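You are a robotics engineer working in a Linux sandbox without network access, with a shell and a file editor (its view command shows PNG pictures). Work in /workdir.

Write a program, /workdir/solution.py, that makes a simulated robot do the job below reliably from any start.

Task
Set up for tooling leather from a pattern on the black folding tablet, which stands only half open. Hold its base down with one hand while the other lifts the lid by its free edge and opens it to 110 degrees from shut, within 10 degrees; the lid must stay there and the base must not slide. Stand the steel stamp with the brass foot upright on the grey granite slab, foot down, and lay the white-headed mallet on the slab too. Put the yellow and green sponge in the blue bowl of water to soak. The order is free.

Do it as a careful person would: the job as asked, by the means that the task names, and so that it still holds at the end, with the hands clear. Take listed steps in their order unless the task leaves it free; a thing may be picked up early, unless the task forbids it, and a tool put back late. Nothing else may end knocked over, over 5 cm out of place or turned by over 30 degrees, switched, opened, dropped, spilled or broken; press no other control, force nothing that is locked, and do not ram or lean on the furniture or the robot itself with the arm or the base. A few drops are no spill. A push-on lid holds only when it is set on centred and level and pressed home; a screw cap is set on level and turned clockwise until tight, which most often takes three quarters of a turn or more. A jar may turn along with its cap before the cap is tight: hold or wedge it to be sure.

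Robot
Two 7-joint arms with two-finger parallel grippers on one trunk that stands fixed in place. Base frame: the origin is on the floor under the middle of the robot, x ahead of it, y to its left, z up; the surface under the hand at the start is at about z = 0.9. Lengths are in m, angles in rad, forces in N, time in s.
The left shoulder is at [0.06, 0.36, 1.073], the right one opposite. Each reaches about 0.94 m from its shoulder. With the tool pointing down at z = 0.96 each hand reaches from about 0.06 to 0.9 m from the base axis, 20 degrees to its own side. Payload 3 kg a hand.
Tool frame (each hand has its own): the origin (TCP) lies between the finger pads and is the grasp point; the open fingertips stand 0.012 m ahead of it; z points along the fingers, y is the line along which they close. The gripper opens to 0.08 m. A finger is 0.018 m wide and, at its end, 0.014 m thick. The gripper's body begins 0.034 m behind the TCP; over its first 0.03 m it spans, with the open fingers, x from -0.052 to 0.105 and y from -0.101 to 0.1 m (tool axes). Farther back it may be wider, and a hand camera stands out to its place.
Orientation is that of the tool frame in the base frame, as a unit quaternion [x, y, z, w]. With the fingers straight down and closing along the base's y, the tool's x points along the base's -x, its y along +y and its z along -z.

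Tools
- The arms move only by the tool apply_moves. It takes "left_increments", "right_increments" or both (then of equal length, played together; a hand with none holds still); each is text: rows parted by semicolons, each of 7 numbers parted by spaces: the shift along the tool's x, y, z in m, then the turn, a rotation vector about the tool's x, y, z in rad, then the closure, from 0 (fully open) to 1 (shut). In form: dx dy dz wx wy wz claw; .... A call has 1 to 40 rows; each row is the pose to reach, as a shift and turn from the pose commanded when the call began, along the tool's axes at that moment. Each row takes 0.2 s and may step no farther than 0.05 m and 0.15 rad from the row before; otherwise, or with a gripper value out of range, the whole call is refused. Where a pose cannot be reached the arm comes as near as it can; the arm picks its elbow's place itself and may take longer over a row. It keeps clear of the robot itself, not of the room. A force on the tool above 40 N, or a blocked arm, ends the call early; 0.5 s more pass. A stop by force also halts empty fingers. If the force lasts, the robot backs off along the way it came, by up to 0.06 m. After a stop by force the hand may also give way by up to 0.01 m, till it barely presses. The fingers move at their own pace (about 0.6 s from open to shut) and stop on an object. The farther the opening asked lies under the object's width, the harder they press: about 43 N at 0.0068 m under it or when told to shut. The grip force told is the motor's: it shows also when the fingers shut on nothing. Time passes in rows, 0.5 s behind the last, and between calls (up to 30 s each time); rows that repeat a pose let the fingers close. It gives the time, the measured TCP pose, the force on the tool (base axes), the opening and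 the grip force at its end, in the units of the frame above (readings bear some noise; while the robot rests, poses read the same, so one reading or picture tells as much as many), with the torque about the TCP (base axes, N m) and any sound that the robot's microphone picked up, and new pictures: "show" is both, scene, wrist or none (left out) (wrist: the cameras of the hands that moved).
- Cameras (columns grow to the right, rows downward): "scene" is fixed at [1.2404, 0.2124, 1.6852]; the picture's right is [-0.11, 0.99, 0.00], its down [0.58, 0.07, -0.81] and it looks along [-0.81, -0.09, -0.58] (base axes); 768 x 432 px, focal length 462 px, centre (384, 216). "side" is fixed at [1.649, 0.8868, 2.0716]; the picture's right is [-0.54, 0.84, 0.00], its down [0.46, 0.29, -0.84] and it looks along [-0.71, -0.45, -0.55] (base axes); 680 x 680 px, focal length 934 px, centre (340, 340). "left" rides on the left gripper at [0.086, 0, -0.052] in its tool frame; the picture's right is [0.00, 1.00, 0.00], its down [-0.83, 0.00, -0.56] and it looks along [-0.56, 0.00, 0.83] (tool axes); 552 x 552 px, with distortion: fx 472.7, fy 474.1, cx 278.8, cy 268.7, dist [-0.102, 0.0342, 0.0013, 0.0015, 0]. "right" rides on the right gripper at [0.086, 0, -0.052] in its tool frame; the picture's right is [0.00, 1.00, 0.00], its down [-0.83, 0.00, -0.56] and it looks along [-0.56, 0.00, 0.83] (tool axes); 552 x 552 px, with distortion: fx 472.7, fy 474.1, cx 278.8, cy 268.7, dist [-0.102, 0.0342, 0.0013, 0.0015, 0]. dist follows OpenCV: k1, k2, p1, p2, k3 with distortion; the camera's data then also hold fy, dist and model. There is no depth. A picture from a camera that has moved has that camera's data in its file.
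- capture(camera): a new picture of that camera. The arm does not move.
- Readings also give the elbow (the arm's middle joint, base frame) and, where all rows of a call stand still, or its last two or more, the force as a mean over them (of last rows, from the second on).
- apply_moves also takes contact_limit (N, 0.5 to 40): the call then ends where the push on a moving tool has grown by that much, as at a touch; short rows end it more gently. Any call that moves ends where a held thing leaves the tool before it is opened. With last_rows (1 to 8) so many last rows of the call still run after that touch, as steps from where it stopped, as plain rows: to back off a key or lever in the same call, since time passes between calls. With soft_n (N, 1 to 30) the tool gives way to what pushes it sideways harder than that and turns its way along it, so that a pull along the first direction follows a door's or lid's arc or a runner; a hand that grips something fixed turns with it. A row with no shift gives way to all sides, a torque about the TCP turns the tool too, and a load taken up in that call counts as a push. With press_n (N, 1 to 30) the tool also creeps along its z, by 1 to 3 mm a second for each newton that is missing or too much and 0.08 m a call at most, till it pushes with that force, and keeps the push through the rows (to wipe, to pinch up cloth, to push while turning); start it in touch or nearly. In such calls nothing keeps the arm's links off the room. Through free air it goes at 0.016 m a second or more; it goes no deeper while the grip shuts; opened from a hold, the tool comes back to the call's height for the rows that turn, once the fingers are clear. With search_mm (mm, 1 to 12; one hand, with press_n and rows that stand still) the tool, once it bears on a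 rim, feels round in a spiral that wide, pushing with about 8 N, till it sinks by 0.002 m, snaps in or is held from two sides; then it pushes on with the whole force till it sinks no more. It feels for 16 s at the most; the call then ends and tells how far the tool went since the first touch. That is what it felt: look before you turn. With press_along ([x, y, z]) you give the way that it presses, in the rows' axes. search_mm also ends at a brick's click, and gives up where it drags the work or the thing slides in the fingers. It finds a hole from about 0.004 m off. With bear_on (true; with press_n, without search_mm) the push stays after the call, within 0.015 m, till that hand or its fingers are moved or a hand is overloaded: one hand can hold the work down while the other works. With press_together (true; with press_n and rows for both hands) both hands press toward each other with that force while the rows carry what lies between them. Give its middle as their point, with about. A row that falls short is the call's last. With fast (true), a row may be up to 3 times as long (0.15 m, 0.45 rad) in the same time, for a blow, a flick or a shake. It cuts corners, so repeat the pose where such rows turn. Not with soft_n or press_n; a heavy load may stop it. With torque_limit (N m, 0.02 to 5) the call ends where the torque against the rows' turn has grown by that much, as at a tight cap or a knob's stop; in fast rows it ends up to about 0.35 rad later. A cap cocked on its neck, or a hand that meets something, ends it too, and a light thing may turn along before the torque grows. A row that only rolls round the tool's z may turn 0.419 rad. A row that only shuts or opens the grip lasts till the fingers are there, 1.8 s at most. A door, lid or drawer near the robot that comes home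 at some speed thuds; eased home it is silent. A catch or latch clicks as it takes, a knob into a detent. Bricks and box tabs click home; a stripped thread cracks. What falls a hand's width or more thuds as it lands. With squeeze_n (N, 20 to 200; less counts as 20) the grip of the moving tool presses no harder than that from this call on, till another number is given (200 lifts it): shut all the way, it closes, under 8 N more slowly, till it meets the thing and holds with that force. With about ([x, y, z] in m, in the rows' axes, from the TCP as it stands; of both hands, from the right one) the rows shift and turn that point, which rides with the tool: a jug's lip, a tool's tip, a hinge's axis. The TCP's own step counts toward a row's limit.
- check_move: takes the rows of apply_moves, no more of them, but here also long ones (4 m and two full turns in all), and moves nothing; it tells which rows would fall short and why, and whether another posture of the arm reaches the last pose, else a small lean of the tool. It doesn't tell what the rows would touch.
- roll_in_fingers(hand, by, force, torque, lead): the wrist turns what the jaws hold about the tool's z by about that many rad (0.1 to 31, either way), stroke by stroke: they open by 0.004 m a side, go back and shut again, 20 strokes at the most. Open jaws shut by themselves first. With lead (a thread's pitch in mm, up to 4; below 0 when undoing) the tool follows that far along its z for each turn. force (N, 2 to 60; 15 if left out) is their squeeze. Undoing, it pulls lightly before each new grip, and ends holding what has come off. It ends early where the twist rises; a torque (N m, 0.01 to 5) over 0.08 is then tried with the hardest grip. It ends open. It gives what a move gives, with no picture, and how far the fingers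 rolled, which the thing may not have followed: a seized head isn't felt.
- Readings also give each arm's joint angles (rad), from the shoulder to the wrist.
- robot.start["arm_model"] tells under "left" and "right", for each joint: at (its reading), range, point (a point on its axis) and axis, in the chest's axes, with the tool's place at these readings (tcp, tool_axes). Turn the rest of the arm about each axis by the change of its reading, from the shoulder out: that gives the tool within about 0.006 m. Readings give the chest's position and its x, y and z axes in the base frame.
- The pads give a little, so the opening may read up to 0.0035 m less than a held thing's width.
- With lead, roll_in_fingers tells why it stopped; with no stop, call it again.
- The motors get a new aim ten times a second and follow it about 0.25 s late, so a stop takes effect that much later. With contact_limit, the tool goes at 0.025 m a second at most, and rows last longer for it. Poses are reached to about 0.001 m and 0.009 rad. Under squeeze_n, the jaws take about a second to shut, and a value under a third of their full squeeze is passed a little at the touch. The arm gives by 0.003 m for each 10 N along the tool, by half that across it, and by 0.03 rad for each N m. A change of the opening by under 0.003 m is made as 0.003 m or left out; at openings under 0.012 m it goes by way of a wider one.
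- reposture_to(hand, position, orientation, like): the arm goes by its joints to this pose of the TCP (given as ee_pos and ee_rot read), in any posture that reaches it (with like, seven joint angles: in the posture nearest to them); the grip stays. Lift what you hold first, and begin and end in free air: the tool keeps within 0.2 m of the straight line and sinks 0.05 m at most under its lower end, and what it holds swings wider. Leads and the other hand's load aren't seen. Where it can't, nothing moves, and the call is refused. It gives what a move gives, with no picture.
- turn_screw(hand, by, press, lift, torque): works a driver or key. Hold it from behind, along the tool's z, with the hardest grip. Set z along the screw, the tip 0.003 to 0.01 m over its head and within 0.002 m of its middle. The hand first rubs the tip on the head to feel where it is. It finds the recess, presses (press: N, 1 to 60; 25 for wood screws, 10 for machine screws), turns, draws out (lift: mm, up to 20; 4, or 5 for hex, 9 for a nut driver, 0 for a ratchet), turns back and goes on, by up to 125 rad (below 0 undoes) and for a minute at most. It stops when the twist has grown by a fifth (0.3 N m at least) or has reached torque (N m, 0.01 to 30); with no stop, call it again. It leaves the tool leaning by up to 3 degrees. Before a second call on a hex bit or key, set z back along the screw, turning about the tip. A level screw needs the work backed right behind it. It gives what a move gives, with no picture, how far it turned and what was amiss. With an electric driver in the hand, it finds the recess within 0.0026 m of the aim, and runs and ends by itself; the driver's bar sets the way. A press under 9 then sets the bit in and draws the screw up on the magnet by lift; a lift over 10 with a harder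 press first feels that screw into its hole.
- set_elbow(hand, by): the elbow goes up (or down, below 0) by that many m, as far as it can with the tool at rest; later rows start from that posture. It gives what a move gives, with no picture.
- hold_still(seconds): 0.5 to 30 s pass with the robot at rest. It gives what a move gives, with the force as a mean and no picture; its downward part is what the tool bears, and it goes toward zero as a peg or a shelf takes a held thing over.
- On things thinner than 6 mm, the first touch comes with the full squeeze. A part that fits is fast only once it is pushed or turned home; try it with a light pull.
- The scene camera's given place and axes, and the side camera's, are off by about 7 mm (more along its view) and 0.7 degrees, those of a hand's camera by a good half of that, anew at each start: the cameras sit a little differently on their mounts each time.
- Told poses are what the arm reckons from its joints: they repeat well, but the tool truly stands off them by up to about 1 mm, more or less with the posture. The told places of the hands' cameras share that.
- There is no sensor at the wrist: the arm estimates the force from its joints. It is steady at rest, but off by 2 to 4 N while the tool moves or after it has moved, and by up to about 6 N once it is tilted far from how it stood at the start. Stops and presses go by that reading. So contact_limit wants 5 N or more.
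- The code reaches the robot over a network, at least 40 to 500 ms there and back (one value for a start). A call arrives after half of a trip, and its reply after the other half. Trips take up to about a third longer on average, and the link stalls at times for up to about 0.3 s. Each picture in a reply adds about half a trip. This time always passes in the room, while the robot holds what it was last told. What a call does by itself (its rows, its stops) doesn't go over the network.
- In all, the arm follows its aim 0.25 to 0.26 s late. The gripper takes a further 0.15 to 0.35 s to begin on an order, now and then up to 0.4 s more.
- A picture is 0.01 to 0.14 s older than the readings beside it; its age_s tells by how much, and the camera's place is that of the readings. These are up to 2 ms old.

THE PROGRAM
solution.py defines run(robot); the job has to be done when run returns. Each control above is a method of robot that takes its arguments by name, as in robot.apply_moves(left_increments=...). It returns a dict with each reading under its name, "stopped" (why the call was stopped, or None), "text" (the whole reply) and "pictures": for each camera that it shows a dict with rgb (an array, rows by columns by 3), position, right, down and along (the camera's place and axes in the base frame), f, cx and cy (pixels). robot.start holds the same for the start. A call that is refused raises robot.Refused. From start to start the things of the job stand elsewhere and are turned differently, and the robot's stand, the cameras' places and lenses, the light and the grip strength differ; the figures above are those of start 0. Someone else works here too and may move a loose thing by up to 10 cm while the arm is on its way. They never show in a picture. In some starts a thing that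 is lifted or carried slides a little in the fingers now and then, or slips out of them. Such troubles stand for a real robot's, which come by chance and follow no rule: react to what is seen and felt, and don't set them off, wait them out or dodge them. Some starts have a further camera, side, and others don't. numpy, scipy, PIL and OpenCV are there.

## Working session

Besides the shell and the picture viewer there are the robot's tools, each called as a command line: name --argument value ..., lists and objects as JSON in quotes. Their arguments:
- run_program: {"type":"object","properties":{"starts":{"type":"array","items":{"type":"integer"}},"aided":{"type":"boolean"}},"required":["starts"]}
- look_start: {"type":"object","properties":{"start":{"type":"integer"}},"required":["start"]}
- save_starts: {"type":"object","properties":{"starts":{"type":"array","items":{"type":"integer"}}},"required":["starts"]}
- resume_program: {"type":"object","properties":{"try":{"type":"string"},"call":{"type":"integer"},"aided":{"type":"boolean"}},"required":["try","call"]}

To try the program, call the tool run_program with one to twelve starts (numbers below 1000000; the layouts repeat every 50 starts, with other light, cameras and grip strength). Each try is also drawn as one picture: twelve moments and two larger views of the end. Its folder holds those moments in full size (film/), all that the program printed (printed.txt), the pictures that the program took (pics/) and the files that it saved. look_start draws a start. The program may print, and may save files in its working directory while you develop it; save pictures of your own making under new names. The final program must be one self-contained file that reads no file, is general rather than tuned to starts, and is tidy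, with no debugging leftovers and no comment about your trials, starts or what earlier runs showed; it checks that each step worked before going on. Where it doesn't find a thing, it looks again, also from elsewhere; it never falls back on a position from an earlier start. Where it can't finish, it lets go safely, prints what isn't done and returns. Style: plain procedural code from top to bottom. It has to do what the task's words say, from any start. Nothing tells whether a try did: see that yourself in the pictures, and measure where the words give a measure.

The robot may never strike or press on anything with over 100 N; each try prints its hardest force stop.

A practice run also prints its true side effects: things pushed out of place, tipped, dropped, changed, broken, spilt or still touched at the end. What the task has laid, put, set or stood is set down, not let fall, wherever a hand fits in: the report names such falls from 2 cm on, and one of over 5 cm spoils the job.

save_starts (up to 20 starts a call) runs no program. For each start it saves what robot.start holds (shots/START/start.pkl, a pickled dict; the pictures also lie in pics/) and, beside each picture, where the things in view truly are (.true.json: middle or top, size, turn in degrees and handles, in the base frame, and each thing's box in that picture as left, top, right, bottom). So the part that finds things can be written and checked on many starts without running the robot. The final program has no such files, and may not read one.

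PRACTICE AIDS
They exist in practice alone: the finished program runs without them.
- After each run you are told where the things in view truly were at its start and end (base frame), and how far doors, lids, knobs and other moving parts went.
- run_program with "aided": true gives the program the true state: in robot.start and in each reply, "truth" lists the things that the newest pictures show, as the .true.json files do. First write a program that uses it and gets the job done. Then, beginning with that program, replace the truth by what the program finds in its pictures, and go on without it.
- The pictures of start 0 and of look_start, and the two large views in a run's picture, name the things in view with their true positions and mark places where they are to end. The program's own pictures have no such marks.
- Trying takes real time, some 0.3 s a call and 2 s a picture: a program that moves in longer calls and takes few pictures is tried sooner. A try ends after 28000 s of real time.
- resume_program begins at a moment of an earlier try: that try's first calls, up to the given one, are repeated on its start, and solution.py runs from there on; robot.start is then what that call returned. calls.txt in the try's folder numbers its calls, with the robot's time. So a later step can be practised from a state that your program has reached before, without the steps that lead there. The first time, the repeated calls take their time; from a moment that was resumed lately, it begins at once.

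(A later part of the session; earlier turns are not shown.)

```bash
cd /workdir; cat dev/src/30_clutter.py dev/src/40_arm.py dev/src/50_moves.py
```

```text
# ---------------------------------------------------------------- clutter

CLUTTER_CELL = 0.006
CLUTTER_LEVELS = 46


def past_things(view, things):
    """1 where the camera sees past its fingers and past all the known things."""
    mask = np.ones_like(view["valid"])
    for thing in things.values():
        for pose, piece in solids(thing):
            pixels = project(view, place(pose, piece["points"]))
            if np.abs(pixels).max() < 5000:
                fill_hull(mask, pixels, 0)
    return view["valid"] * cv2.erode(mask, np.ones((13, 13)))


def map_clutter(views, things):
    """Distances to whatever else stands on the table, and the cells that show bare wood.

    Space is carved away wherever a camera sees through it to the table's wood or a broad white sheet.
    """
    views = [dict(view, valid=past_things(view, things)) for view in views]
    grid = map_points(CLUTTER_CELL, TABLE_Z)
    taken = np.min([distance_to(thing, grid + 0.005 * Z) for thing in things.values()], axis=0) < 0.012
    patches, _ = ndimage.label(ndimage.binary_opening((colour_map(views, "wood", grid) > 0.2) | taken, np.ones((3, 3))))
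    table = patches == np.argmax(np.bincount(patches[patches > 0]))
    within_edges = np.zeros(table.shape, np.uint8)
    fill_hull(within_edges, cv2.boxPoints(cv2.minAreaRect(np.argwhere(table & ~taken)[:, ::-1].astype(np.int32))), 1)
    sheet = ndimage.binary_opening(colour_map(views, "white", grid) > 0.6, np.ones((4, 4)))
    ground = (table | ndimage.binary_dilation(sheet, np.ones((5, 5)))).astype(np.float32)

    carved = np.zeros((*table.shape, CLUTTER_LEVELS), bool)
    covered = np.zeros(carved.shape, int)
    for view in views:
        open_ground = cv2.blur(np.maximum(view["colours"]["wood"], view["colours"]["white"]), (7, 7))
        open_ground = cv2.morphologyEx(open_ground, cv2.MORPH_OPEN, np.ones((15, 15)))
        eye = view["pose"][:3, 3]
        for level in range(CLUTTER_LEVELS):
            points = grid + Z * level * CLUTTER_CELL
            pixels = project(view, points)
            behind = eye + (points - eye) * (eye[2] - TABLE_Z) / (eye[2] - points[..., 2:])
            on_ground = sample(ground, (behind[..., 1::-1] - MAP_CORNER[::-1]) / CLUTTER_CELL) > 0.5
            seen = sample(view["valid"], pixels) > 0.99
            carved[..., level] |= seen & on_ground & (sample(open_ground, pixels) > 0.5)
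            covered[..., level] += seen
    solid = ~carved & (covered > 0)
    footprint = solid[..., 0] & ~taken & ndimage.binary_erosion(within_edges, np.ones((9, 9)))
    height = ndimage.grey_opening(solid.sum(axis=-1) * footprint, (3, 3))
    filled = np.arange(CLUTTER_LEVELS) < height[..., None]
    filled[0, 0, 0] = True
    distance = (ndimage.distance_transform_edt(~filled) - ndimage.distance_transform_edt(filled)) * CLUTTER_CELL
    return {"distance": distance.astype(np.float32), "height": height * CLUTTER_CELL,
            "bare": table & (height == 0) & ((colour_map(views, "wood", grid) > 0.4) | taken)}


def read_map(grid, points):
    """Values of a map of the clutter at points; beyond its borders, those at the border."""
    index = (points - [*MAP_CORNER, TABLE_Z])[..., :grid.ndim] / CLUTTER_CELL
    return ndimage.map_coordinates(grid, np.moveaxis(index, -1, 0), order=1, mode="nearest", output=float)


# ---------------------------------------------------------------- the arm's model
# An aim is a tool pose as six numbers: its place, the tilt of the fingers from straight down
# (a level rotation vector) and its yaw, unwound to suit the wrist.  Paths run straight between aims.

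DOWN = np.diag([-1.0, 1.0, -1.0])
SIDE = {"left": 1, "right": -1}
OTHER = {"left": "right", "right": "left"}

# Balls (x, y, z, radius) that make up the gripper's body in the tool frame.
BODY_BALLS = np.array([[x, y, z, 0.02] for x in (-0.012, 0.012) for y in np.linspace(-0.084, 0.084, 7)
                       for z in (-0.054, -0.085)]
                      + [[-0.034, y, z, 0.02] for y in (-0.008, 0.008) for z in (-0.054, -0.08)]
                      + [[0.05, 0, -0.07, 0.018], [0.088, 0, -0.057, 0.024]])
WRIST_BALLS = np.array([[0, 0, z, 0.052] for z in (-0.135, -0.18, -0.225)]
                       + [[-0.045, y, -0.128, 0.032] for y in (-0.045, 0.045)])
HAND_BULK = np.array([[0, y, -0.066, 0.048] for y in (-0.06, 0, 0.06)]
                     + [[0.08, 0, -0.06, 0.035], [0, 0, -0.015, 0.035]])


def finger_balls(opening):
    return np.array([[0, side * (opening / 2 + y), z, radius] for side in (-1, 1) for y, z, radius in
                     ((0.007, 0.003, 0.009), (0.009, -0.01, 0.01), (0.013, -0.024, 0.013))])


def read_arm(start, hand):
    """The joints' axes and the tool's pose in the base frame, at the start."""
    model = start["arm_model"][hand]
    chest = frame(start["chest position"], Rotation.from_matrix(np.transpose(start["chest axes"])).as_rotvec())
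    axes = np.array(model["axis"]) @ chest[:3, :3].T
    return {"at": np.array(model["at"]), "range": np.array(model["range"]),
            "points": place(chest, np.array(model["point"])), "axes": axes / np.linalg.norm(axes, axis=1)[:, None],
            "tool": chest @ frame(model["tcp"], Rotation.from_matrix(np.transpose(model["tool_axes"])).as_rotvec())}


def arm_chain(arm, joints):
    """Points on the joints' axes, the axes and the tool pose for each row of joint angles."""
    link = np.tile(np.eye(4), (len(joints), 1, 1))
    points, axes = [], []
    for point, axis, angle in zip(arm["points"], arm["axes"], (joints - arm["at"]).T):
        points.append(link[:, :3, :3] @ point + link[:, :3, 3])
        axes.append(link[:, :3, :3] @ axis)
        link[:, :3, :3] = link[:, :3, :3] @ Rotation.from_rotvec(np.outer(angle, axis)).as_matrix()
        link[:, :3, 3] = points[-1] - link[:, :3, :3] @ point
    return np.stack(points, axis=1), np.stack(axes, axis=1), link @ arm["tool"]


def arm_balls(arm, joints):
    """Centres and radii of the balls that make up the arm down to the wrist, and the tool poses."""
    points, axes, tools = arm_chain(arm, joints)
    shoulder, upper, elbow, wrist = (points[:, k] for k in (0, 2, 3, 4))
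    forearm = axes[:, 4] * np.sum(axes[:, 4] * (elbow - wrist), axis=1)[:, None]
    balls = [((shoulder + upper) / 2, 0.07), (upper, 0.065)]
    balls += [(wrist + share * forearm, 0.06) for share in (0.25, 0.45, 0.65, 0.85)]
    for side in (-1, 1):
        balls += [(elbow + 0.05 * side * axes[:, 3], 0.065), (wrist + 0.045 * side * axes[:, 5], 0.058),
                  (wrist + 0.25 * forearm + 0.07 * side * axes[:, 5], 0.04)]
    centres = np.concatenate([np.stack([c for c, _ in balls], axis=1), place(tools, WRIST_BALLS[:, :3])], axis=1)
    return centres, np.r_[[r for _, r in balls], WRIST_BALLS[:, 3]], tools


def arm_bulk(arm, joints):
    """Balls that roughly hold the whole arm with its hand."""
    centres, radii, tools = arm_balls(arm, joints)
    return np.concatenate([centres, place(tools, HAND_BULK[:, :3])], axis=1), np.r_[radii, HAND_BULK[:, 3]]


def gap_between(one, other):
    """The gap between each row of one set of balls and all the balls of another."""
    centres = other[0].reshape(-1, 3)
    radii = np.resize(other[1], len(centres))
    return np.min([(np.linalg.norm(one[0] - c, axis=-1) - one[1]).min(axis=-1) - r for c, r in zip(centres, radii)], axis=0)


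def aim_poses(aims):
    flat = np.reshape(aims, (-1, 6))
    turns = Rotation.from_rotvec(flat[:, 3:] * [1, 1, 0]) * Rotation.from_rotvec(flat[:, 3:] * Z)
    poses = np.tile(np.eye(4), (len(flat), 1, 1))
    poses[:, :3, :3], poses[:, :3, 3] = turns.as_matrix() @ DOWN, flat[:, :3]
    return poses.reshape(*np.shape(aims)[:-1], 4, 4)


def pose_aims(arm, hand, poses, roll=None):
    """Aims for tool poses, with the yaw that brings the last joint nearest to roll (or to mid-range)."""
    flat = np.reshape(poses, (-1, 4, 4))
    across = np.cross(-Z, flat[:, :3, 2])
    sine = np.linalg.norm(across, axis=1)[:, None]
    tilt = across / (sine + 1e-12) * np.arctan2(sine, -flat[:, 2:3, 2])
    level = Rotation.from_rotvec(-tilt).as_matrix() @ flat[:, :3, :3] @ DOWN
    out = flat[:, :3, 3] - 0.2 * flat[:, :3, 2] - arm["points"][0]
    middle = np.arctan2(out[:, 1], out[:, 0]) + SIDE[hand] * (arm["range"][6].mean() if roll is None else roll)
    yaw = middle + (np.arctan2(level[:, 1, 0], level[:, 0, 0]) - middle + np.pi) % (2 * np.pi) - np.pi
    return np.c_[flat[:, :3, 3], tilt[:, :2], yaw].reshape(*np.shape(poses)[:-2], 6)


def aims_for(cell, hand, poses):
    return pose_aims(cell["arms"][hand], hand, poses)


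def joints_now(cell, hand):
    return np.array(cell["reading"][hand + "_joint angles"])


def aim_now(cell, hand):
    return pose_aims(cell["arms"][hand], hand, tool_pose(cell["reading"], hand), joints_now(cell, hand)[6])


def raised(aims, by):
    return aims + np.multiply.outer(by, [0, 0, 1, 0, 0, 0])


def backed(aims, by):
    """Aims drawn back along the fingers."""
    result = np.array(aims, float)
    result[..., :3] -= by * aim_poses(aims)[..., :3, 2]
    return result


def in_steps(paths, stride, turn):
    """Paths (rows of aims) cut into steps."""
    steps = [paths[:, :1]]
    for k in range(paths.shape[1] - 1):
        change = paths[:, k + 1] - paths[:, k]
        count = int(max(np.linalg.norm(change[:, :3], axis=1).max() / stride,
                        np.linalg.norm(change[:, 3:], axis=1).max() / turn)) + 1
        steps.append(paths[:, k, None] + change[:, None] * (np.arange(1, count + 1) / count)[:, None])
    return np.concatenate(steps, axis=1)


def track(arm, joints, poses):
    """The joint angles with which the arm follows rows of poses by the least motion, and its misses."""
    trail, misses = [], []
    for goal in np.swapaxes(poses, 0, 1):
        for _ in range(3):
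            points, axes, tools = arm_chain(arm, joints)
            miss = np.c_[goal[:, :3, 3] - tools[:, :3, 3],
                         0.5 * np.cross(tools[:, :3, :3], goal[:, :3, :3], axis=1).sum(axis=2)]
            effects = np.concatenate([np.cross(axes, tools[:, None, :3, 3] - points), axes], axis=2)
            normal = np.swapaxes(effects, 1, 2) @ effects + 2e-4 * np.eye(6)
            joints = joints + np.clip((effects @ np.linalg.solve(normal, miss[..., None]))[..., 0], -0.3, 0.3)
            joints[:, 3] = np.maximum(joints[:, 3], 0.6)
        trail.append(joints)
        misses.append(np.linalg.norm(miss, axis=1))
    return np.stack(trail, axis=1), np.stack(misses, axis=1)


def gap_to_things(cell, points, leave_out=()):
    """The distance from points to the table's top and the things on it."""
    gap = points[..., 2] - TABLE_Z
    for name, thing in cell["things"].items():
        if name not in leave_out:
            gap = np.minimum(gap, distance_to(thing, points))
    return gap


def gap_to_clutter(cell, points):
    above = np.maximum(points[..., 2] - TABLE_Z - CLUTTER_CELL * CLUTTER_LEVELS, 0)
    return read_map(cell["clutter"]["distance"], points) + above


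def crowding(gaps, room):
    """A cost for coming nearer than room, by the worst and the mean along each path."""
    short = np.maximum(1 - gaps / room, 0) ** 2
    return short.max(axis=1) + 2 * short.mean(axis=1)


def keeps(gaps, least, under_way):
    """Whether gaps stay above the least allowed; a path under way need only get no worse than it begins."""
    return gaps.min(axis=1) > (np.minimum(least, gaps[:, 0] - 0.004) if under_way else least)


def rehearse(cell, hand, paths, opening, held=None, touched=(), room=0.03, under_way=False):
    """Try paths on the arm's model.  Gives their costs (infinite where they fail) and the joint angles.

    Paths under way begin where the hand is and mind the other arm; for others, the way to the first
    aim only sets the posture.  The held thing is no obstacle; the touched things are none to the fingers.
    """
    arm = cell["arms"][hand]
    lead = in_steps(np.stack([np.tile(aim_now(cell, hand), (len(paths), 1)), paths[:, 0]], axis=1), 0.08, 0.3)
    joints = track(arm, np.tile(joints_now(cell, hand), (len(paths), 1)), aim_poses(lead))[0][:, -1]
    trail, misses = track(arm, joints, aim_poses(in_steps(paths, 0.025, 0.15)))
    slack = np.minimum(trail - arm["range"][:, 0], arm["range"][:, 1] - trail).min(axis=2)
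    slack = np.minimum(slack, trail[..., 3] - 0.75)
    good = (misses.max(axis=1) < 0.003) & keeps(slack, 0.04, under_way)
    costs = np.where(good, 0.4 * crowding(slack, 0.45), np.inf)
    if not good.any():
        return costs, trail
    joints, shape = trail[good].reshape(-1, 7), (good.sum(), -1)
    links, link_radii, tools = arm_balls(arm, joints)
    body = np.concatenate([links, place(tools, BODY_BALLS[:, :3])], axis=1)
    body_radii = np.r_[link_radii + 0.005, BODY_BALLS[:, 3]]
    fingers = finger_balls(opening)
    tips = place(tools, fingers[:, :3])
    body_gap = (gap_to_things(cell, body, (held,)) - body_radii).min(axis=1).reshape(shape)
    tip_gap = (gap_to_things(cell, tips, (held, *touched)) - fingers[:, 3]).min(axis=1).reshape(shape)
    clutter_gap = np.minimum((gap_to_clutter(cell, body) - body_radii).min(axis=1),
                             (gap_to_clutter(cell, tips) - fingers[:, 3]).min(axis=1)).reshape(shape)
    costs[good] += crowding(body_gap, room) + crowding(tip_gap, room / 5) + crowding(clutter_gap, room)
    clear = keeps(body_gap, 0.003, under_way) & keeps(tip_gap, 0, under_way)
    if under_way:
        other = arm_bulk(cell["arms"][OTHER[hand]], joints_now(cell, OTHER[hand])[None])
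        arm_gap = gap_between(arm_bulk(arm, joints), other).reshape(shape)
        costs[good] += 2 * crowding(arm_gap, 0.09)
        clear &= keeps(arm_gap, 0.025, under_way)
    costs[np.flatnonzero(good)[~clear]] = np.inf
    return costs, trail


# ---------------------------------------------------------------- moving

FULL_OPENING = 0.08
PARKED_JOINTS = [0.1, -0.63, -0.35, 2.02, -0.2, 1.71, -0.22]


def path_poses(aims, pace):
    """Poses, one per row, along straight legs between aims; slower at the corners."""
    rows = []
    for one, other in zip(aims[:-1], aims[1:]):
        change = other - one
        count = int(1.4 * max(np.linalg.norm(change[:3]) / 0.046, np.linalg.norm(change[3:]) / 0.14) / pace) + 1
        shares = np.arange(1, count + 1) / count
        rows += [one + change * share for share in shares - 0.4 * np.sin(2 * np.pi * shares) / (2 * np.pi)]
    return aim_poses(np.array(rows))


def row_text(cell, hand, poses):
    steps = np.linalg.inv(tool_pose(cell["reading"], hand)) @ poses
    rows = np.c_[steps[:, :3, 3], Rotation.from_matrix(steps[:, :3, :3]).as_rotvec(),
                 np.full(len(steps), 1 - cell["opening"][hand] / FULL_OPENING)]
    return "; ".join(" ".join(f"{value:.5f}" for value in row) for row in rows)


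def play(cell, rows, **options):
    """Run through rows of poses (by hand).  Gives the reason if the robot stopped early."""
    count = max(len(poses) for poses in rows.values())
    calls = -(-count // 22)
    for part_of in np.array_split(np.arange(count), calls):
        texts = {hand + "_increments": row_text(cell, hand, poses[np.minimum(part_of, len(poses) - 1)])
                 for hand, poses in rows.items()}
        cell["reading"] = cell["robot"].apply_moves(**texts, **options)
        if cell["reading"]["stopped"]:
            return cell["reading"]["stopped"]
    return None


def follow(cell, hand, aims, pace=1.0, **options):
    """Move a hand through aims; anything but arriving is an error."""
    stopped = play(cell, {hand: path_poses([aim_now(cell, hand), *aims], pace)}, **options)
    miss = np.linalg.inv(aim_poses(aims[-1])) @ tool_pose(cell["reading"], hand)
    if stopped or np.linalg.norm(miss[:3, 3]) > 0.012 or np.trace(miss[:3, :3]) < 2.996:
        raise RuntimeError(f"the {hand} hand did not arrive: {stopped or 'it fell short'}")


def feel_down(cell, hand, expected, beyond):
    """Lower a hand gently, to beyond under the expected height at the most.  Tells whether it met something.

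    A touch that comes early is tried again, since the force reading is rough.
    """
    for _ in range(4):
        start = aim_now(cell, hand)
        depth = max(start[2] - expected + beyond, 0.002)
        rows = aim_poses(raised(start, -np.linspace(0, depth, int(depth / 0.002) + 2)[1:]))
        touched = play(cell, {hand: rows}, contact_limit=6) is not None
        height = aim_now(cell, hand)[2]
        if not touched or height < expected + 0.003 or height > start[2] - 0.0015:
            break
    return touched


def set_opening(cell, hand, opening, **options):
    cell["opening"][hand] = opening
    play(cell, {hand: np.array([tool_pose(cell["reading"], hand)] * 3)}, **options)
    return cell["reading"][hand + "_gripper_width"]


def within_reach(cell, hand, aims):
    """Aims drawn in toward the shoulder where the arm would be stretched."""
    out = backed(aims, 0.207)[..., :3] - cell["arms"][hand]["points"][0]
    level = np.linalg.norm(out[..., :2], axis=-1, keepdims=True)
    limit = 0.088 + np.sqrt(np.maximum(0.68 ** 2 - out[..., 2:] ** 2, 0.01))
    result = np.array(aims, float)
    result[..., :2] -= out[..., :2] / level * np.maximum(level - limit, 0)
    return result


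def plan_travel(cell, hand, goal):
    """The best way for an empty hand to an aim, over whatever stands there: its cost and its aims."""
    start = aim_now(cell, hand)
    paths = []
    for leave, arrive in [(0, 0)] + [(a, b) for a in (0, 1.12, 1.24, 1.34) for b in (1.12, 1.24, 1.34)] + [(1.24, 0)]:
        for back in (0, 0.08):
            corners = [aim if z <= aim[2] else within_reach(cell, hand, raised(backed(aim, back), z - aim[2] - back))
                       for aim, z in ((start, leave), (goal, arrive))]
            paths.append([start, *corners, goal])
    paths = np.array(paths)
    costs = rehearse(cell, hand, paths, cell["opening"][hand], room=0.06, under_way=True)[0]
    costs += 0.5 * np.linalg.norm(np.diff(paths[..., :3], axis=1), axis=2).sum(axis=1)
    return costs.min(), paths[np.argmin(costs), 1:]


def travel(cell, hand, goal):
    cost, aims = plan_travel(cell, hand, goal)
    if not np.isfinite(cost):
        raise RuntimeError(f"the {hand} hand has no clear way")
    follow(cell, hand, aims)


def posture(hand, x, y, z, yaw=0, tilt=0):
    """An aim given for the left hand (mirrored for the right) with yaw and backward tilt in degrees."""
    yaw, tilt = SIDE[hand] * np.radians(yaw), np.radians(tilt)
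    return np.array([x, SIDE[hand] * y, z, -tilt * np.sin(yaw), tilt * np.cos(yaw), yaw])


def park(cell, hand):
    """Take an empty hand high up to its own side, with the elbow in its usual place."""
    goal = posture(hand, 0.38, 0.52, 1.3)
    if np.abs(aim_now(cell, hand) - goal).max() > 0.05:
        travel(cell, hand, goal)
    if np.abs(joints_now(cell, hand) - PARKED_JOINTS).max() > 0.2:
        cell["reading"] = cell["robot"].reposture_to(hand=hand, position=goal[:3].tolist(), orientation=[0, 1, 0, 0],
                                                     like=PARKED_JOINTS)
    cell["opening"][hand] = FULL_OPENING


def nearest_hand(cell, name):
    spot = cell["things"][name]["pose"][:3, 3]
    return min(HANDS, key=lambda hand: np.linalg.norm(spot - cell["arms"][hand]["points"][0]))


# ---------------------------------------------------------------- looking

# Postures for the survey: each hand runs through them, the right one half a round behind.
SURVEY = [(0.36, 0.45, 1.36, 0, 21), (0.46, 0.55, 1.325, -70, 2), (0.58, 0.42, 1.275, 0, 20),
          (0.55, 0.12, 1.275, 0, 18), (0.5, 0.23, 1.33, 80, 2), (0.33, 0.1, 1.37, 0, 20)]
SURVEY_ORDER = {"left": (0, 1, 2, 3, 4, 5), "right": (5, 3, 4, 0, 1, 2)}
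GOOD_FIT = 0.55


def snapshot(cell, hand):
    cell["reading"] = cell["robot"].hold_still(seconds=0.5)
    return told_view({**cell["reading"], "pictures": cell["robot"].capture(camera=hand)["pictures"]}, hand)


def look(cell, hand):
    return finish_view(snapshot(cell, hand), cell["cameras"][hand])


def sweep(cell, shift):
    """Pictures from both hands high above the whole work area."""
    views = []
    for stations in zip(*SURVEY_ORDER.values()):
        play(cell, {hand: path_poses([aim_now(cell, hand), posture(hand, *SURVEY[k]) + [*shift, 0, 0, 0, 0]], 1.0)
                    for hand, k in zip(HANDS, stations)})
        views += [snapshot(cell, hand) for hand in HANDS]
    return views


def survey(cell):
    """Calibrate the cameras and find the things, sweeping again from elsewhere for any that is missing."""
    raw = [told_view(cell["reading"], hand) for hand in HANDS if hand in cell["reading"]["pictures"]]
    for shift in ((0, 0), (-0.07, 0.05), (0.04, -0.06)):
        raw += sweep(cell, shift)
        cell["cameras"] = calibrate(raw)
        if cell["cameras"] is None:
            continue
        views = [finish_view(view, cell["cameras"][view["hand"]]) for view in raw]
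        fits = [search(views, name) for name in PARTS]
        cell["things"] = {fit["name"]: fit for fit in fits if fit["score"] > GOOD_FIT}
        if cell["things"]:
            cell["clutter"] = map_clutter(views, cell["things"])
        if len(cell["things"]) == len(PARTS):
            return


def shift_of(one, other):
    """How far the farthest spot of a thing lies from its surface in another fit."""
    return max(distance_to(other, place(pose, piece["points"])).max() for pose, piece in solids(one))


def is_over(cell, spot, name):
    return name in cell["things"] and distance_to(cell["things"][name], np.array([*spot[:2], TABLE_Z + 0.01])) < 0


def settled(cell, name):
    """A thing come to rest straight below where it is, the way it would rest most readily."""
    pose = cell["things"][name]["pose"]
    spot = pose[:3, 3]
    floor = SLAB_TOP if is_over(cell, spot, "slab") else TABLE_Z + SPONGE_SEAT * is_over(cell, spot, "bowl")
    rest = max(RESTS[name], key=lambda rest: abs(rest[2, :3] @ pose[2, :3]))
    turn = pose[:3, :3] @ rest[:3, :3].T
    yaw = np.arctan2(turn[1, 0] - turn[0, 1], turn[0, 0] + turn[1, 1])
    return {"name": name, "pose": frame((*spot[:2], floor), Z * yaw) @ rest}


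def sponge_soaks(cell, views):
    """Whether the middle of the bowl shows the tan that the sponge takes on in the water."""
    if "bowl" not in cell["things"]:
        return False
    centre = cell["things"]["bowl"]["pose"][:3, 3]
    patch = centre + np.array([[[x, y, 0.055] for x in np.linspace(-0.02, 0.02, 9)] for y in np.linspace(-0.02, 0.02, 9)])
    if colour_map(views, "soaked", patch).mean() < 0.45:
        return False
    cell["things"]["sponge"] = {"name": "sponge", "pose": frame(centre + SPONGE_SEAT * Z) @ RESTS["sponge"][0], "wet": True}
    return True


def confirm(cell, views, name):
    """Fit a thing anew where it is believed to be.  Tells whether it is there."""
    thing = cell["things"][name]
    if name == "sponge" and is_over(cell, thing["pose"][:3, 3], "bowl") and sponge_soaks(cell, views):
        return True
    fit = refine(views, thing, on_a_top(thing), (0.006, 0.004, 0.002, 0.002))
    if fit["score"] > GOOD_FIT:
        cell["things"][name] = fit
    return fit["score"] > GOOD_FIT


def views_of(cell, hand, point):
    """Pictures of a spot from up to three sides."""
    out = point - cell["arms"][hand]["points"][0]
    views = []
    for yaw in np.arctan2(out[1], out[0]) + np.radians([0, 60, -60, 30, -30]) * SIDE[hand]:
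        aim = within_reach(cell, hand, np.array([point[0] - 0.12 * np.cos(yaw), point[1] - 0.12 * np.sin(yaw), 1.25, 0, 0, yaw]))
        if len(views) < 3 and np.isfinite(plan_travel(cell, hand, aim)[0]):
            travel(cell, hand, aim)
            views.append(look(cell, hand))
    return views


def overview(cell):
    """Pictures of the whole table, from a start with both hands parked."""
    for hand in HANDS:
        park(cell, hand)
    return [finish_view(view, cell["cameras"][view["hand"]]) for view in sweep(cell, (0, 0))]


def find_in(cell, views, name, near=None):
    """Search pictures for a thing in any way that it may have come to rest.  Tells whether it was found."""
    if name == "sponge" and sponge_soaks(cell, views):
        return True
    floors = {"mallet": (SLAB_TOP,), "stamp": (SLAB_TOP,), "sponge": (SLAB_TOP, TABLE_Z + SPONGE_SEAT)}
    lids = np.radians([60, 75, 90, 105, 120]) if name == "tablet" else (None,)
    fit = search(views, name, range(len(RESTS[name])), (TABLE_Z, *floors.get(name, ())), near, lids)
    if fit["score"] > GOOD_FIT:
        cell["things"][name] = fit
    return fit["score"] > GOOD_FIT


def find_again(cell, name, hand):
    """Look for a thing that is not where it was: first around there, then all over the table."""
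    spot = cell["things"][name]["pose"][:3, 3]
    views = views_of(cell, hand, spot)
    if not (views and find_in(cell, views, name, (spot, 0.25))) and not find_in(cell, overview(cell), name):
        raise RuntimeError(f"the {name} is not to be seen")
```

```bash
cd /workdir; cat dev/src/60_carry.py
```

```text
# ---------------------------------------------------------------- picking and placing

GOAL = {"mallet": "slab", "stamp": "slab", "sponge": "bowl"}
GRIP_OPENING = {"mallet": 0.05, "stamp": 0.06, "sponge": FULL_OPENING}
HELD_WIDTH = {"mallet": (0.012, 0.03), "stamp": (0.009, 0.021), "sponge": (0.01, 0.07)}
OPENING_IN_BOWL = 0.068


def tool_frames(point, closing, pitches, rolls=(0,)):
    """Tool poses at a point whose fingers close along a direction, both ways round, leaning by degrees."""
    across = np.cross(closing, -Z)
    across /= np.linalg.norm(across)
    level = frame(point)
    level[:3, :3] = np.stack([across, closing, np.cross(across, closing)], axis=1)
    return [level @ frame(turn=Z * flip) @ frame(turn=X * np.radians(roll)) @ frame(turn=Y * np.radians(pitch))
            for flip in (0, np.pi) for pitch in pitches for roll in rolls]


def grasps(thing):
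    """Tool poses that take hold of a thing as it lies, and what speaks against each."""
    pose = thing["pose"]
    centre, (long, wide, tall) = pose[:3, 3], pose[:3, :3].T
    if thing["name"] == "mallet":
        poses = [tool for along in (0.043, 0.058, 0.075) for tool in
                 tool_frames(centre + along * long + 0.002 * Z, wide, (-18, -9, 0, 9, 18), (-20, -10, 0, 10, 20))]
        extra = 25 * (np.linalg.norm(np.array(poses)[:, :3, 3] - centre, axis=1) - 0.043)
    elif thing["name"] == "sponge":
        closing, half = (wide, SPONGE_HALF[2]) if abs(tall[2]) > 0.7 else (tall, SPONGE_HALF[1])
        poses, extra = tool_frames(centre + (half - 0.003) * Z, closing, (-24, -16, -8, 0, 8, 16, 24), (-8, 0, 8)), 0
    elif tall[2] > 0.7:
        poses, extra = [tool for yaw in np.radians(np.arange(0, 180, 15)) for tool in
                        tool_frames(centre + 0.078 * tall, frame(turn=Z * yaw)[:3, 0], (-24, -12, 0, 12, 24))], 0
    else:
        closing = np.cross(tall, Z) / np.linalg.norm(np.cross(tall, Z))
        poses, extra = tool_frames(centre + 0.07 * tall + 0.004 * Z, closing, np.arange(-40, 41, 8)), 0
    poses = np.array(poses)
    return poses, extra + 3 * np.arccos(np.minimum(-poses[:, 2, 2], 1)) ** 2


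def hull_points(name):
    """Points all over a thing's sides, in its own frame."""
    return np.concatenate([place(piece["pose"], share * piece["points"][:24:2] + (1 - share) * piece["points"][24::2])
                           for piece in PARTS[name] for share in np.linspace(0, 1, 2 + int(piece["half"][2] / 0.015))])


def resting_poses(name, spots, yaws):
    return np.array([frame(spot, Z * yaw) @ RESTS[name][0] for spot in spots for yaw in yaws])


def room_around(cell, name, poses, support):
    """The gap between a thing, if it stood at each pose, and its neighbours."""
    points = place(poses, hull_points(name))
    gap = gap_to_clutter(cell, points)
    for other, thing in cell["things"].items():
        if other not in (name, support):
            gap = np.minimum(gap, distance_to(thing, points))
    return gap.min(axis=1)


def slab_margin(cell, name, poses):
    """How far within the slab's edges a thing bears on it."""
    bearing = {"mallet": [[0, -0.045, 0], [0, 0.045, 0], [0.21, 0, 0]], "stamp": [[0, 0, 0]]}[name]
    local = place(np.linalg.inv(cell["things"]["slab"]["pose"]) @ poses, np.array(bearing, float))
    return (SLAB_HALF - np.abs(local[..., :2])).min(axis=(-1, -2))


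def goal_poses(cell, name):
    """Poses in which a thing is where it belongs, and what speaks against each."""
    base = cell["things"][GOAL[name]]["pose"]
    turns = heading(base) + np.radians(np.arange(0, 360, 30))
    if name == "sponge":
        return resting_poses(name, [base[:3, 3] + SPONGE_SEAT * Z], turns), np.zeros(len(turns))
    if name == "mallet":
        spots = [(x, y) for x in (-0.103, 0.103) for y in (-0.04, -0.02, 0, 0.02, 0.04)]
        turns = heading(base) + np.radians([-20, -10, 0, 10, 20, 160, 170, 180, 190, 200])
    else:
        spots = [(x, y) for x in np.linspace(-0.1, 0.1, 5) for y in (-0.065, 0, 0.065)]
    poses = resting_poses(name, place(base, np.array([[x, y, SLAB_TOP - TABLE_Z] for x, y in spots])), turns)
    room, margin = room_around(cell, name, poses, "slab"), slab_margin(cell, name, poses)
    costs = 2 * ramp(room, 0.07, 0.0) ** 2 + ramp(margin, 0.04, 0.0) ** 2
    if name == "mallet":
        middle = place(poses, np.array([[0.1, 0, 0]]))[:, 0] - base[:3, 3]
        costs -= 10 * np.abs(middle @ base[:3, 1])
    keep = (room > 0.015) & (margin > 0.012)
    return poses[keep], costs[keep]


def relay_poses(cell, name):
    """Poses on bare table that both hands may reach, and what speaks against each."""
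    spots = map_points(0.03, TABLE_Z).reshape(-1, 3)
    reach = np.max([np.linalg.norm((spots - arm["points"][0])[:, :2], axis=1) for arm in cell["arms"].values()], axis=0)
    poses = resting_poses(name, spots[reach < 0.78], np.radians(np.arange(0, 360, 30)))
    bare = ndimage.distance_transform_edt(ndimage.binary_closing(cell["clutter"]["bare"], np.ones((3, 3)))) * CLUTTER_CELL
    room = np.minimum(room_around(cell, name, poses, None),
                      read_map(bare, place(poses, hull_points(name))).min(axis=1))
    detour = sum(np.linalg.norm(poses[:, :3, 3] - cell["things"][end]["pose"][:3, 3], axis=1) for end in (name, GOAL[name]))
    keep = room > 0.012
    return poses[keep], (2 * ramp(room, 0.06, 0.0) ** 2 + detour + 3 * np.abs(poses[:, 1, 3]))[keep]


def best_few(costs, count):
    order = np.argsort(costs)[:count]
    return order[np.isfinite(costs[order])]


def pick_costs(cell, hand, name, tools):
    aims = aims_for(cell, hand, tools)
    paths = np.stack([backed(aims, 0.08), aims, raised(aims, 0.06)], axis=1)
    return rehearse(cell, hand, paths, GRIP_OPENING[name])[0]


def put_costs(cell, hand, name, tools):
    aims = aims_for(cell, hand, tools)
    paths = np.stack([raised(aims, 0.06), aims, backed(aims, 0.06)], axis=1)
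    return rehearse(cell, hand, paths, GRIP_OPENING[name], held=name, touched=("bowl",))[0]


def plan_transfer(cell, hand, name, targets):
    """The cheapest grasp with which a hand can set a thing down at one of the targets: cost and grasp."""
    poses, target_costs = targets
    tools, costs = grasps(cell["things"][name])
    costs = costs + pick_costs(cell, hand, name, tools)
    best = (np.inf, None)
    flips = np.sign(tools[:, :3, 0] @ tools[0, :3, 0])
    for k in [k for flip in (-1, 1) for k in best_few(np.where(flips == flip, costs, np.inf), 5)]:
        if costs[k] + target_costs.min(initial=np.inf) < best[0]:
            grasp = np.linalg.inv(cell["things"][name]["pose"]) @ tools[k]
            total = costs[k] + (target_costs + put_costs(cell, hand, name, poses @ grasp)).min()
            best = min(best, (total, grasp), key=lambda plan: plan[0])
    return best


def relay_targets(cell, name):
    """Places on the table from which the hand nearest to its goal can take a thing on."""
    receiver = nearest_hand(cell, GOAL[name])
    poses, costs = relay_poses(cell, name)
    keep = best_few(costs, 600)
    poses, costs = poses[keep], costs[keep]
    model = {"name": name, "pose": RESTS[name][0]}
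    tools, extra = grasps(model)
    away = dict(cell, things={other: thing for other, thing in cell["things"].items() if other != name})
    if len(poses):
        costs = costs + np.min([pick_costs(away, receiver, name, poses @ np.linalg.inv(model["pose"]) @ tools[k])
                                for k in best_few(extra + np.zeros(len(tools)), 2)], axis=0)
    keep = best_few(costs, 150)
    return poses[keep], costs[keep]


def choose_transfer(cell, name):
    """Which hand takes a thing, how, and whether to the table for a new grip: cost, hand, grasp, relay."""
    goals = goal_poses(cell, name)
    plans = [(*plan_transfer(cell, hand, name, goals), hand, False) for hand in HANDS]
    if min(plan[0] for plan in plans) > 4:
        targets = relay_targets(cell, name)
        for hand in HANDS:
            cost, grasp = plan_transfer(cell, hand, name, targets)
            plans.append((cost + 2 + 3 * cell["relays"][name], grasp, hand, True))
    cost, grasp, hand, relay = min(plans, key=lambda plan: plan[0])
    return cost, hand, grasp, relay


def holds(cell, hand, name):
    low, high = HELD_WIDTH[name]
    return low < cell["reading"][hand + "_gripper_width"] < high and cell["reading"][hand + "_grip_force"] > 2


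def pick(cell, hand, name, grasp):
    """Close in on a thing, looking on the way, and grip it."""
    planned = cell["things"][name]
    cell["opening"][hand] = GRIP_OPENING[name]
    travel(cell, hand, backed(aims_for(cell, hand, planned["pose"] @ grasp), 0.08))
    for height in (0.04, 0.0):
        if not confirm(cell, [look(cell, hand)], name) or shift_of(cell["things"][name], planned) > 0.008:
            raise RuntimeError(f"the {name} is no longer where it was")
        follow(cell, hand, [backed(aims_for(cell, hand, cell["things"][name]["pose"] @ grasp), height)], 0.2,
               contact_limit=10)
    if name == "sponge":
        set_opening(cell, hand, 2 * np.abs(grasp[:3, 1]) @ SPONGE_HALF - 0.018, squeeze_n=20)
    else:
        set_opening(cell, hand, 0.0, squeeze_n=200)
    view = look(cell, hand)
    if not holds(cell, hand, name):
        set_opening(cell, hand, GRIP_OPENING[name])
        raise RuntimeError(f"the fingers missed the {name}")
    seat = np.linalg.inv(grasp)
    seen, score = seen_in_hand(view, name, seat)
    cell["held"] = {"hand": hand, "name": name, "seat": seat, "seen": seen, "score": score}


def seen_in_hand(view, name, seat):
    """A held thing's pose in the tool frame as the picture shows it, and the score of that fit."""
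    freedom = view["tool"], np.array([0.01, 0.001, 0.01, 0, 0.15, 0, 0])
    fit = refine([view], {"name": name, "pose": view["tool"] @ seat}, freedom, (0.012, 0.008, 0.005, 0.003, 0.002, 0.002))
    return np.linalg.inv(view["tool"]) @ fit["pose"], fit["score"]


def still_held(cell):
    """Keep track of the held thing's place; if it has left the fingers, that is where to look for it."""
    hand, name, seat = (cell["held"][key] for key in ("hand", "name", "seat"))
    cell["things"][name] = {"name": name, "pose": tool_pose(cell["reading"], hand) @ seat}
    if not holds(cell, hand, name):
        cell["held"] = None
        cell["things"][name] = settled(cell, name)
        raise RuntimeError(f"the {name} slipped from the fingers")


def look_in_hand(cell):
    """Follow any sliding of the thing between the fingers.  Gives the view with the thing masked out."""
    held = cell["held"]
    view = look(cell, held["hand"])
    seen, score = seen_in_hand(view, held["name"], held["seen"])
    if score > 0.6 * held["score"]:
        held["seat"], held["seen"] = seen @ np.linalg.inv(held["seen"]) @ held["seat"], seen
    still_held(cell)
    return dict(view, valid=past_things(view, {held["name"]: cell["things"][held["name"]]}))


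def move_held(cell, aims, pace):
    try:
        follow(cell, cell["held"]["hand"], aims, pace)
    finally:
        still_held(cell)


def held_aims(cell, poses):
    """The aims that bring the held thing to poses."""
    return aims_for(cell, cell["held"]["hand"], poses @ np.linalg.inv(cell["held"]["seat"]))


def carry_route(cell, goal, arrival):
    """A low and clear way for the held thing from where it is to arrival above an aim."""
    hand, name = cell["held"]["hand"], cell["held"]["name"]
    start = aim_now(cell, hand)
    along = goal[:2] - start[:2]
    aside = np.array([-along[1], along[0]]) / (np.linalg.norm(along) + 1e-6)
    load = place(cell["held"]["seat"], hull_points(name))
    ground = start[2] - place(aim_poses(start), load)[:, 2].min() + TABLE_Z
    paths = []
    for height in ground + np.array([0.035, 0.07, 0.13, 0.2, 0.29]):
        for first in (-0.2, -0.1, -0.04, 0, 0.04, 0.1, 0.2):
            for second in (-0.2, -0.1, -0.04, 0, 0.04, 0.1, 0.2):
                vias = [start + share * (goal - start) + [*(offset * aside), 0, 0, 0, 0]
                        for share, offset in ((0.25, first), (0.65, second))]
                vias[0][2], vias[1][2] = height, max(height, goal[2] + arrival - 0.02)
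                paths.append([raised(start, max(height - start[2], 0)), *vias,
                              raised(goal, max(height - goal[2], arrival))])
    paths = np.array(paths)
    costs = rehearse(cell, hand, paths, GRIP_OPENING[name], held=name, room=0.04, under_way=True)[0]
    points = place(aim_poses(in_steps(paths, 0.025, 0.15)), load)
    gaps = gap_to_things(cell, points, (name,)).min(axis=2)
    costs += 2 * crowding(gaps, 0.03) + 2 * crowding(gap_to_clutter(cell, points).min(axis=2), 0.03)
    under = points.mean(axis=2) * [1, 1, 0] + Z * (TABLE_Z + 0.005)
    risk = np.min([distance_to(thing, under) for other, thing in cell["things"].items()
                   if other not in (name, "slab", GOAL[name])] + [gap_to_clutter(cell, under)], axis=0)
    off_table = read_map(cell["clutter"]["bare"].astype(float), under) < 0.5
    costs += 3 * np.mean(ramp(risk, 0.06, 0.0), axis=1) + 2 * np.mean(off_table, axis=1)
    costs += 8 * (paths[:, 1, 2] - ground) + np.linalg.norm(np.diff(paths[..., :3], axis=1), axis=2).sum(axis=1)
    costs[gaps[:, 1:].min(axis=1) < 0.004] = np.inf
    return costs.min(), paths[np.argmin(costs)]


def carry(cell, targets, arrival):
    """Carry the held thing to arrival above the best of the targets, and give that target."""
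    hand, name = cell["held"]["hand"], cell["held"]["name"]
    poses, costs = targets
    routes = []
    if len(poses):
        aims = held_aims(cell, poses)
        costs = costs + put_costs(cell, hand, name, aim_poses(aims)) + 0.15 * np.abs(aims[:, 5] - aim_now(cell, hand)[5])
        for k in best_few(costs, 10):
            if len(routes) < 3:
                cost, route = carry_route(cell, aims[k], arrival)
                routes += [(cost + costs[k], route, poses[k])] if np.isfinite(cost) else []
    if not routes:
        raise RuntimeError(f"there is no clear way for the {name}")
    _, route, target = min(routes, key=lambda option: option[0])
    move_held(cell, route, 0.55)
    return target


def set_down(cell, target, in_bowl=False):
    """Lower the held thing onto the target until it bears, let go and draw back."""
    hand, name = cell["held"]["hand"], cell["held"]["name"]
    aim = held_aims(cell, target)
    move_held(cell, [raised(aim, aim_now(cell, hand)[2] - aim[2]), raised(aim, 0.02)], 0.25)
    try:
        feel_down(cell, hand, aim[2], 0.0 if in_bowl else 0.004 if name == "sponge" else 0.02)
    finally:
        still_held(cell)
    let_go(cell, OPENING_IN_BOWL if in_bowl else GRIP_OPENING[name])


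def let_go(cell, opening):
    """Open the hand, though not so far that the fingers press outward on anything, and draw it back."""
    hand, name = cell["held"]["hand"], cell["held"]["name"]
    cell["held"] = None
    cell["things"][name] = settled(cell, name)
    reached = set_opening(cell, hand, opening)
    if reached < opening - 0.002:
        set_opening(cell, hand, reached - 0.004)
    follow(cell, hand, [backed(aim_now(cell, hand), 0.06)], 0.25)


def transfer(cell, name, plan):
    """Bring a thing to its goal, or to a place on the table where it can be gripped anew."""
    hand, grasp, relay = plan
    in_bowl = name == "sponge" and not relay
    pick(cell, hand, name, grasp)
    move_held(cell, [raised(aim_now(cell, hand), 0.025)], 0.2)
    look_in_hand(cell)
    cell["relays"][name] += relay
    target = carry(cell, relay_targets(cell, name) if relay else goal_poses(cell, name), 0.075 if in_bowl else 0.035)
    view = look_in_hand(cell)
    if in_bowl:
        if not confirm(cell, [view], "bowl"):
            find_again(cell, "bowl", OTHER[hand])
            target = carry(cell, goal_poses(cell, name), 0.075)
        target[:2, 3] = cell["things"]["bowl"]["pose"][:2, 3]
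    set_down(cell, target, in_bowl)
    if not confirm(cell, [look(cell, hand)], name):
        find_again(cell, name, hand)


def put_aside(cell):
    """Set the held thing down on the nearest free spot, or failing that where it is."""
    hand, name = cell["held"]["hand"], cell["held"]["name"]
    try:
        poses, costs = relay_poses(cell, name)
        costs = costs + 10 * np.linalg.norm(poses[:, :3, 3] - cell["things"][name]["pose"][:3, 3], axis=1)
        keep = best_few(costs, 200)
        set_down(cell, carry(cell, (poses[keep], costs[keep]), 0.035))
    except RuntimeError:
        if cell["held"]:
            feel_down(cell, hand, TABLE_Z + 0.015, 0.0)
            let_go(cell, GRIP_OPENING[name])
```

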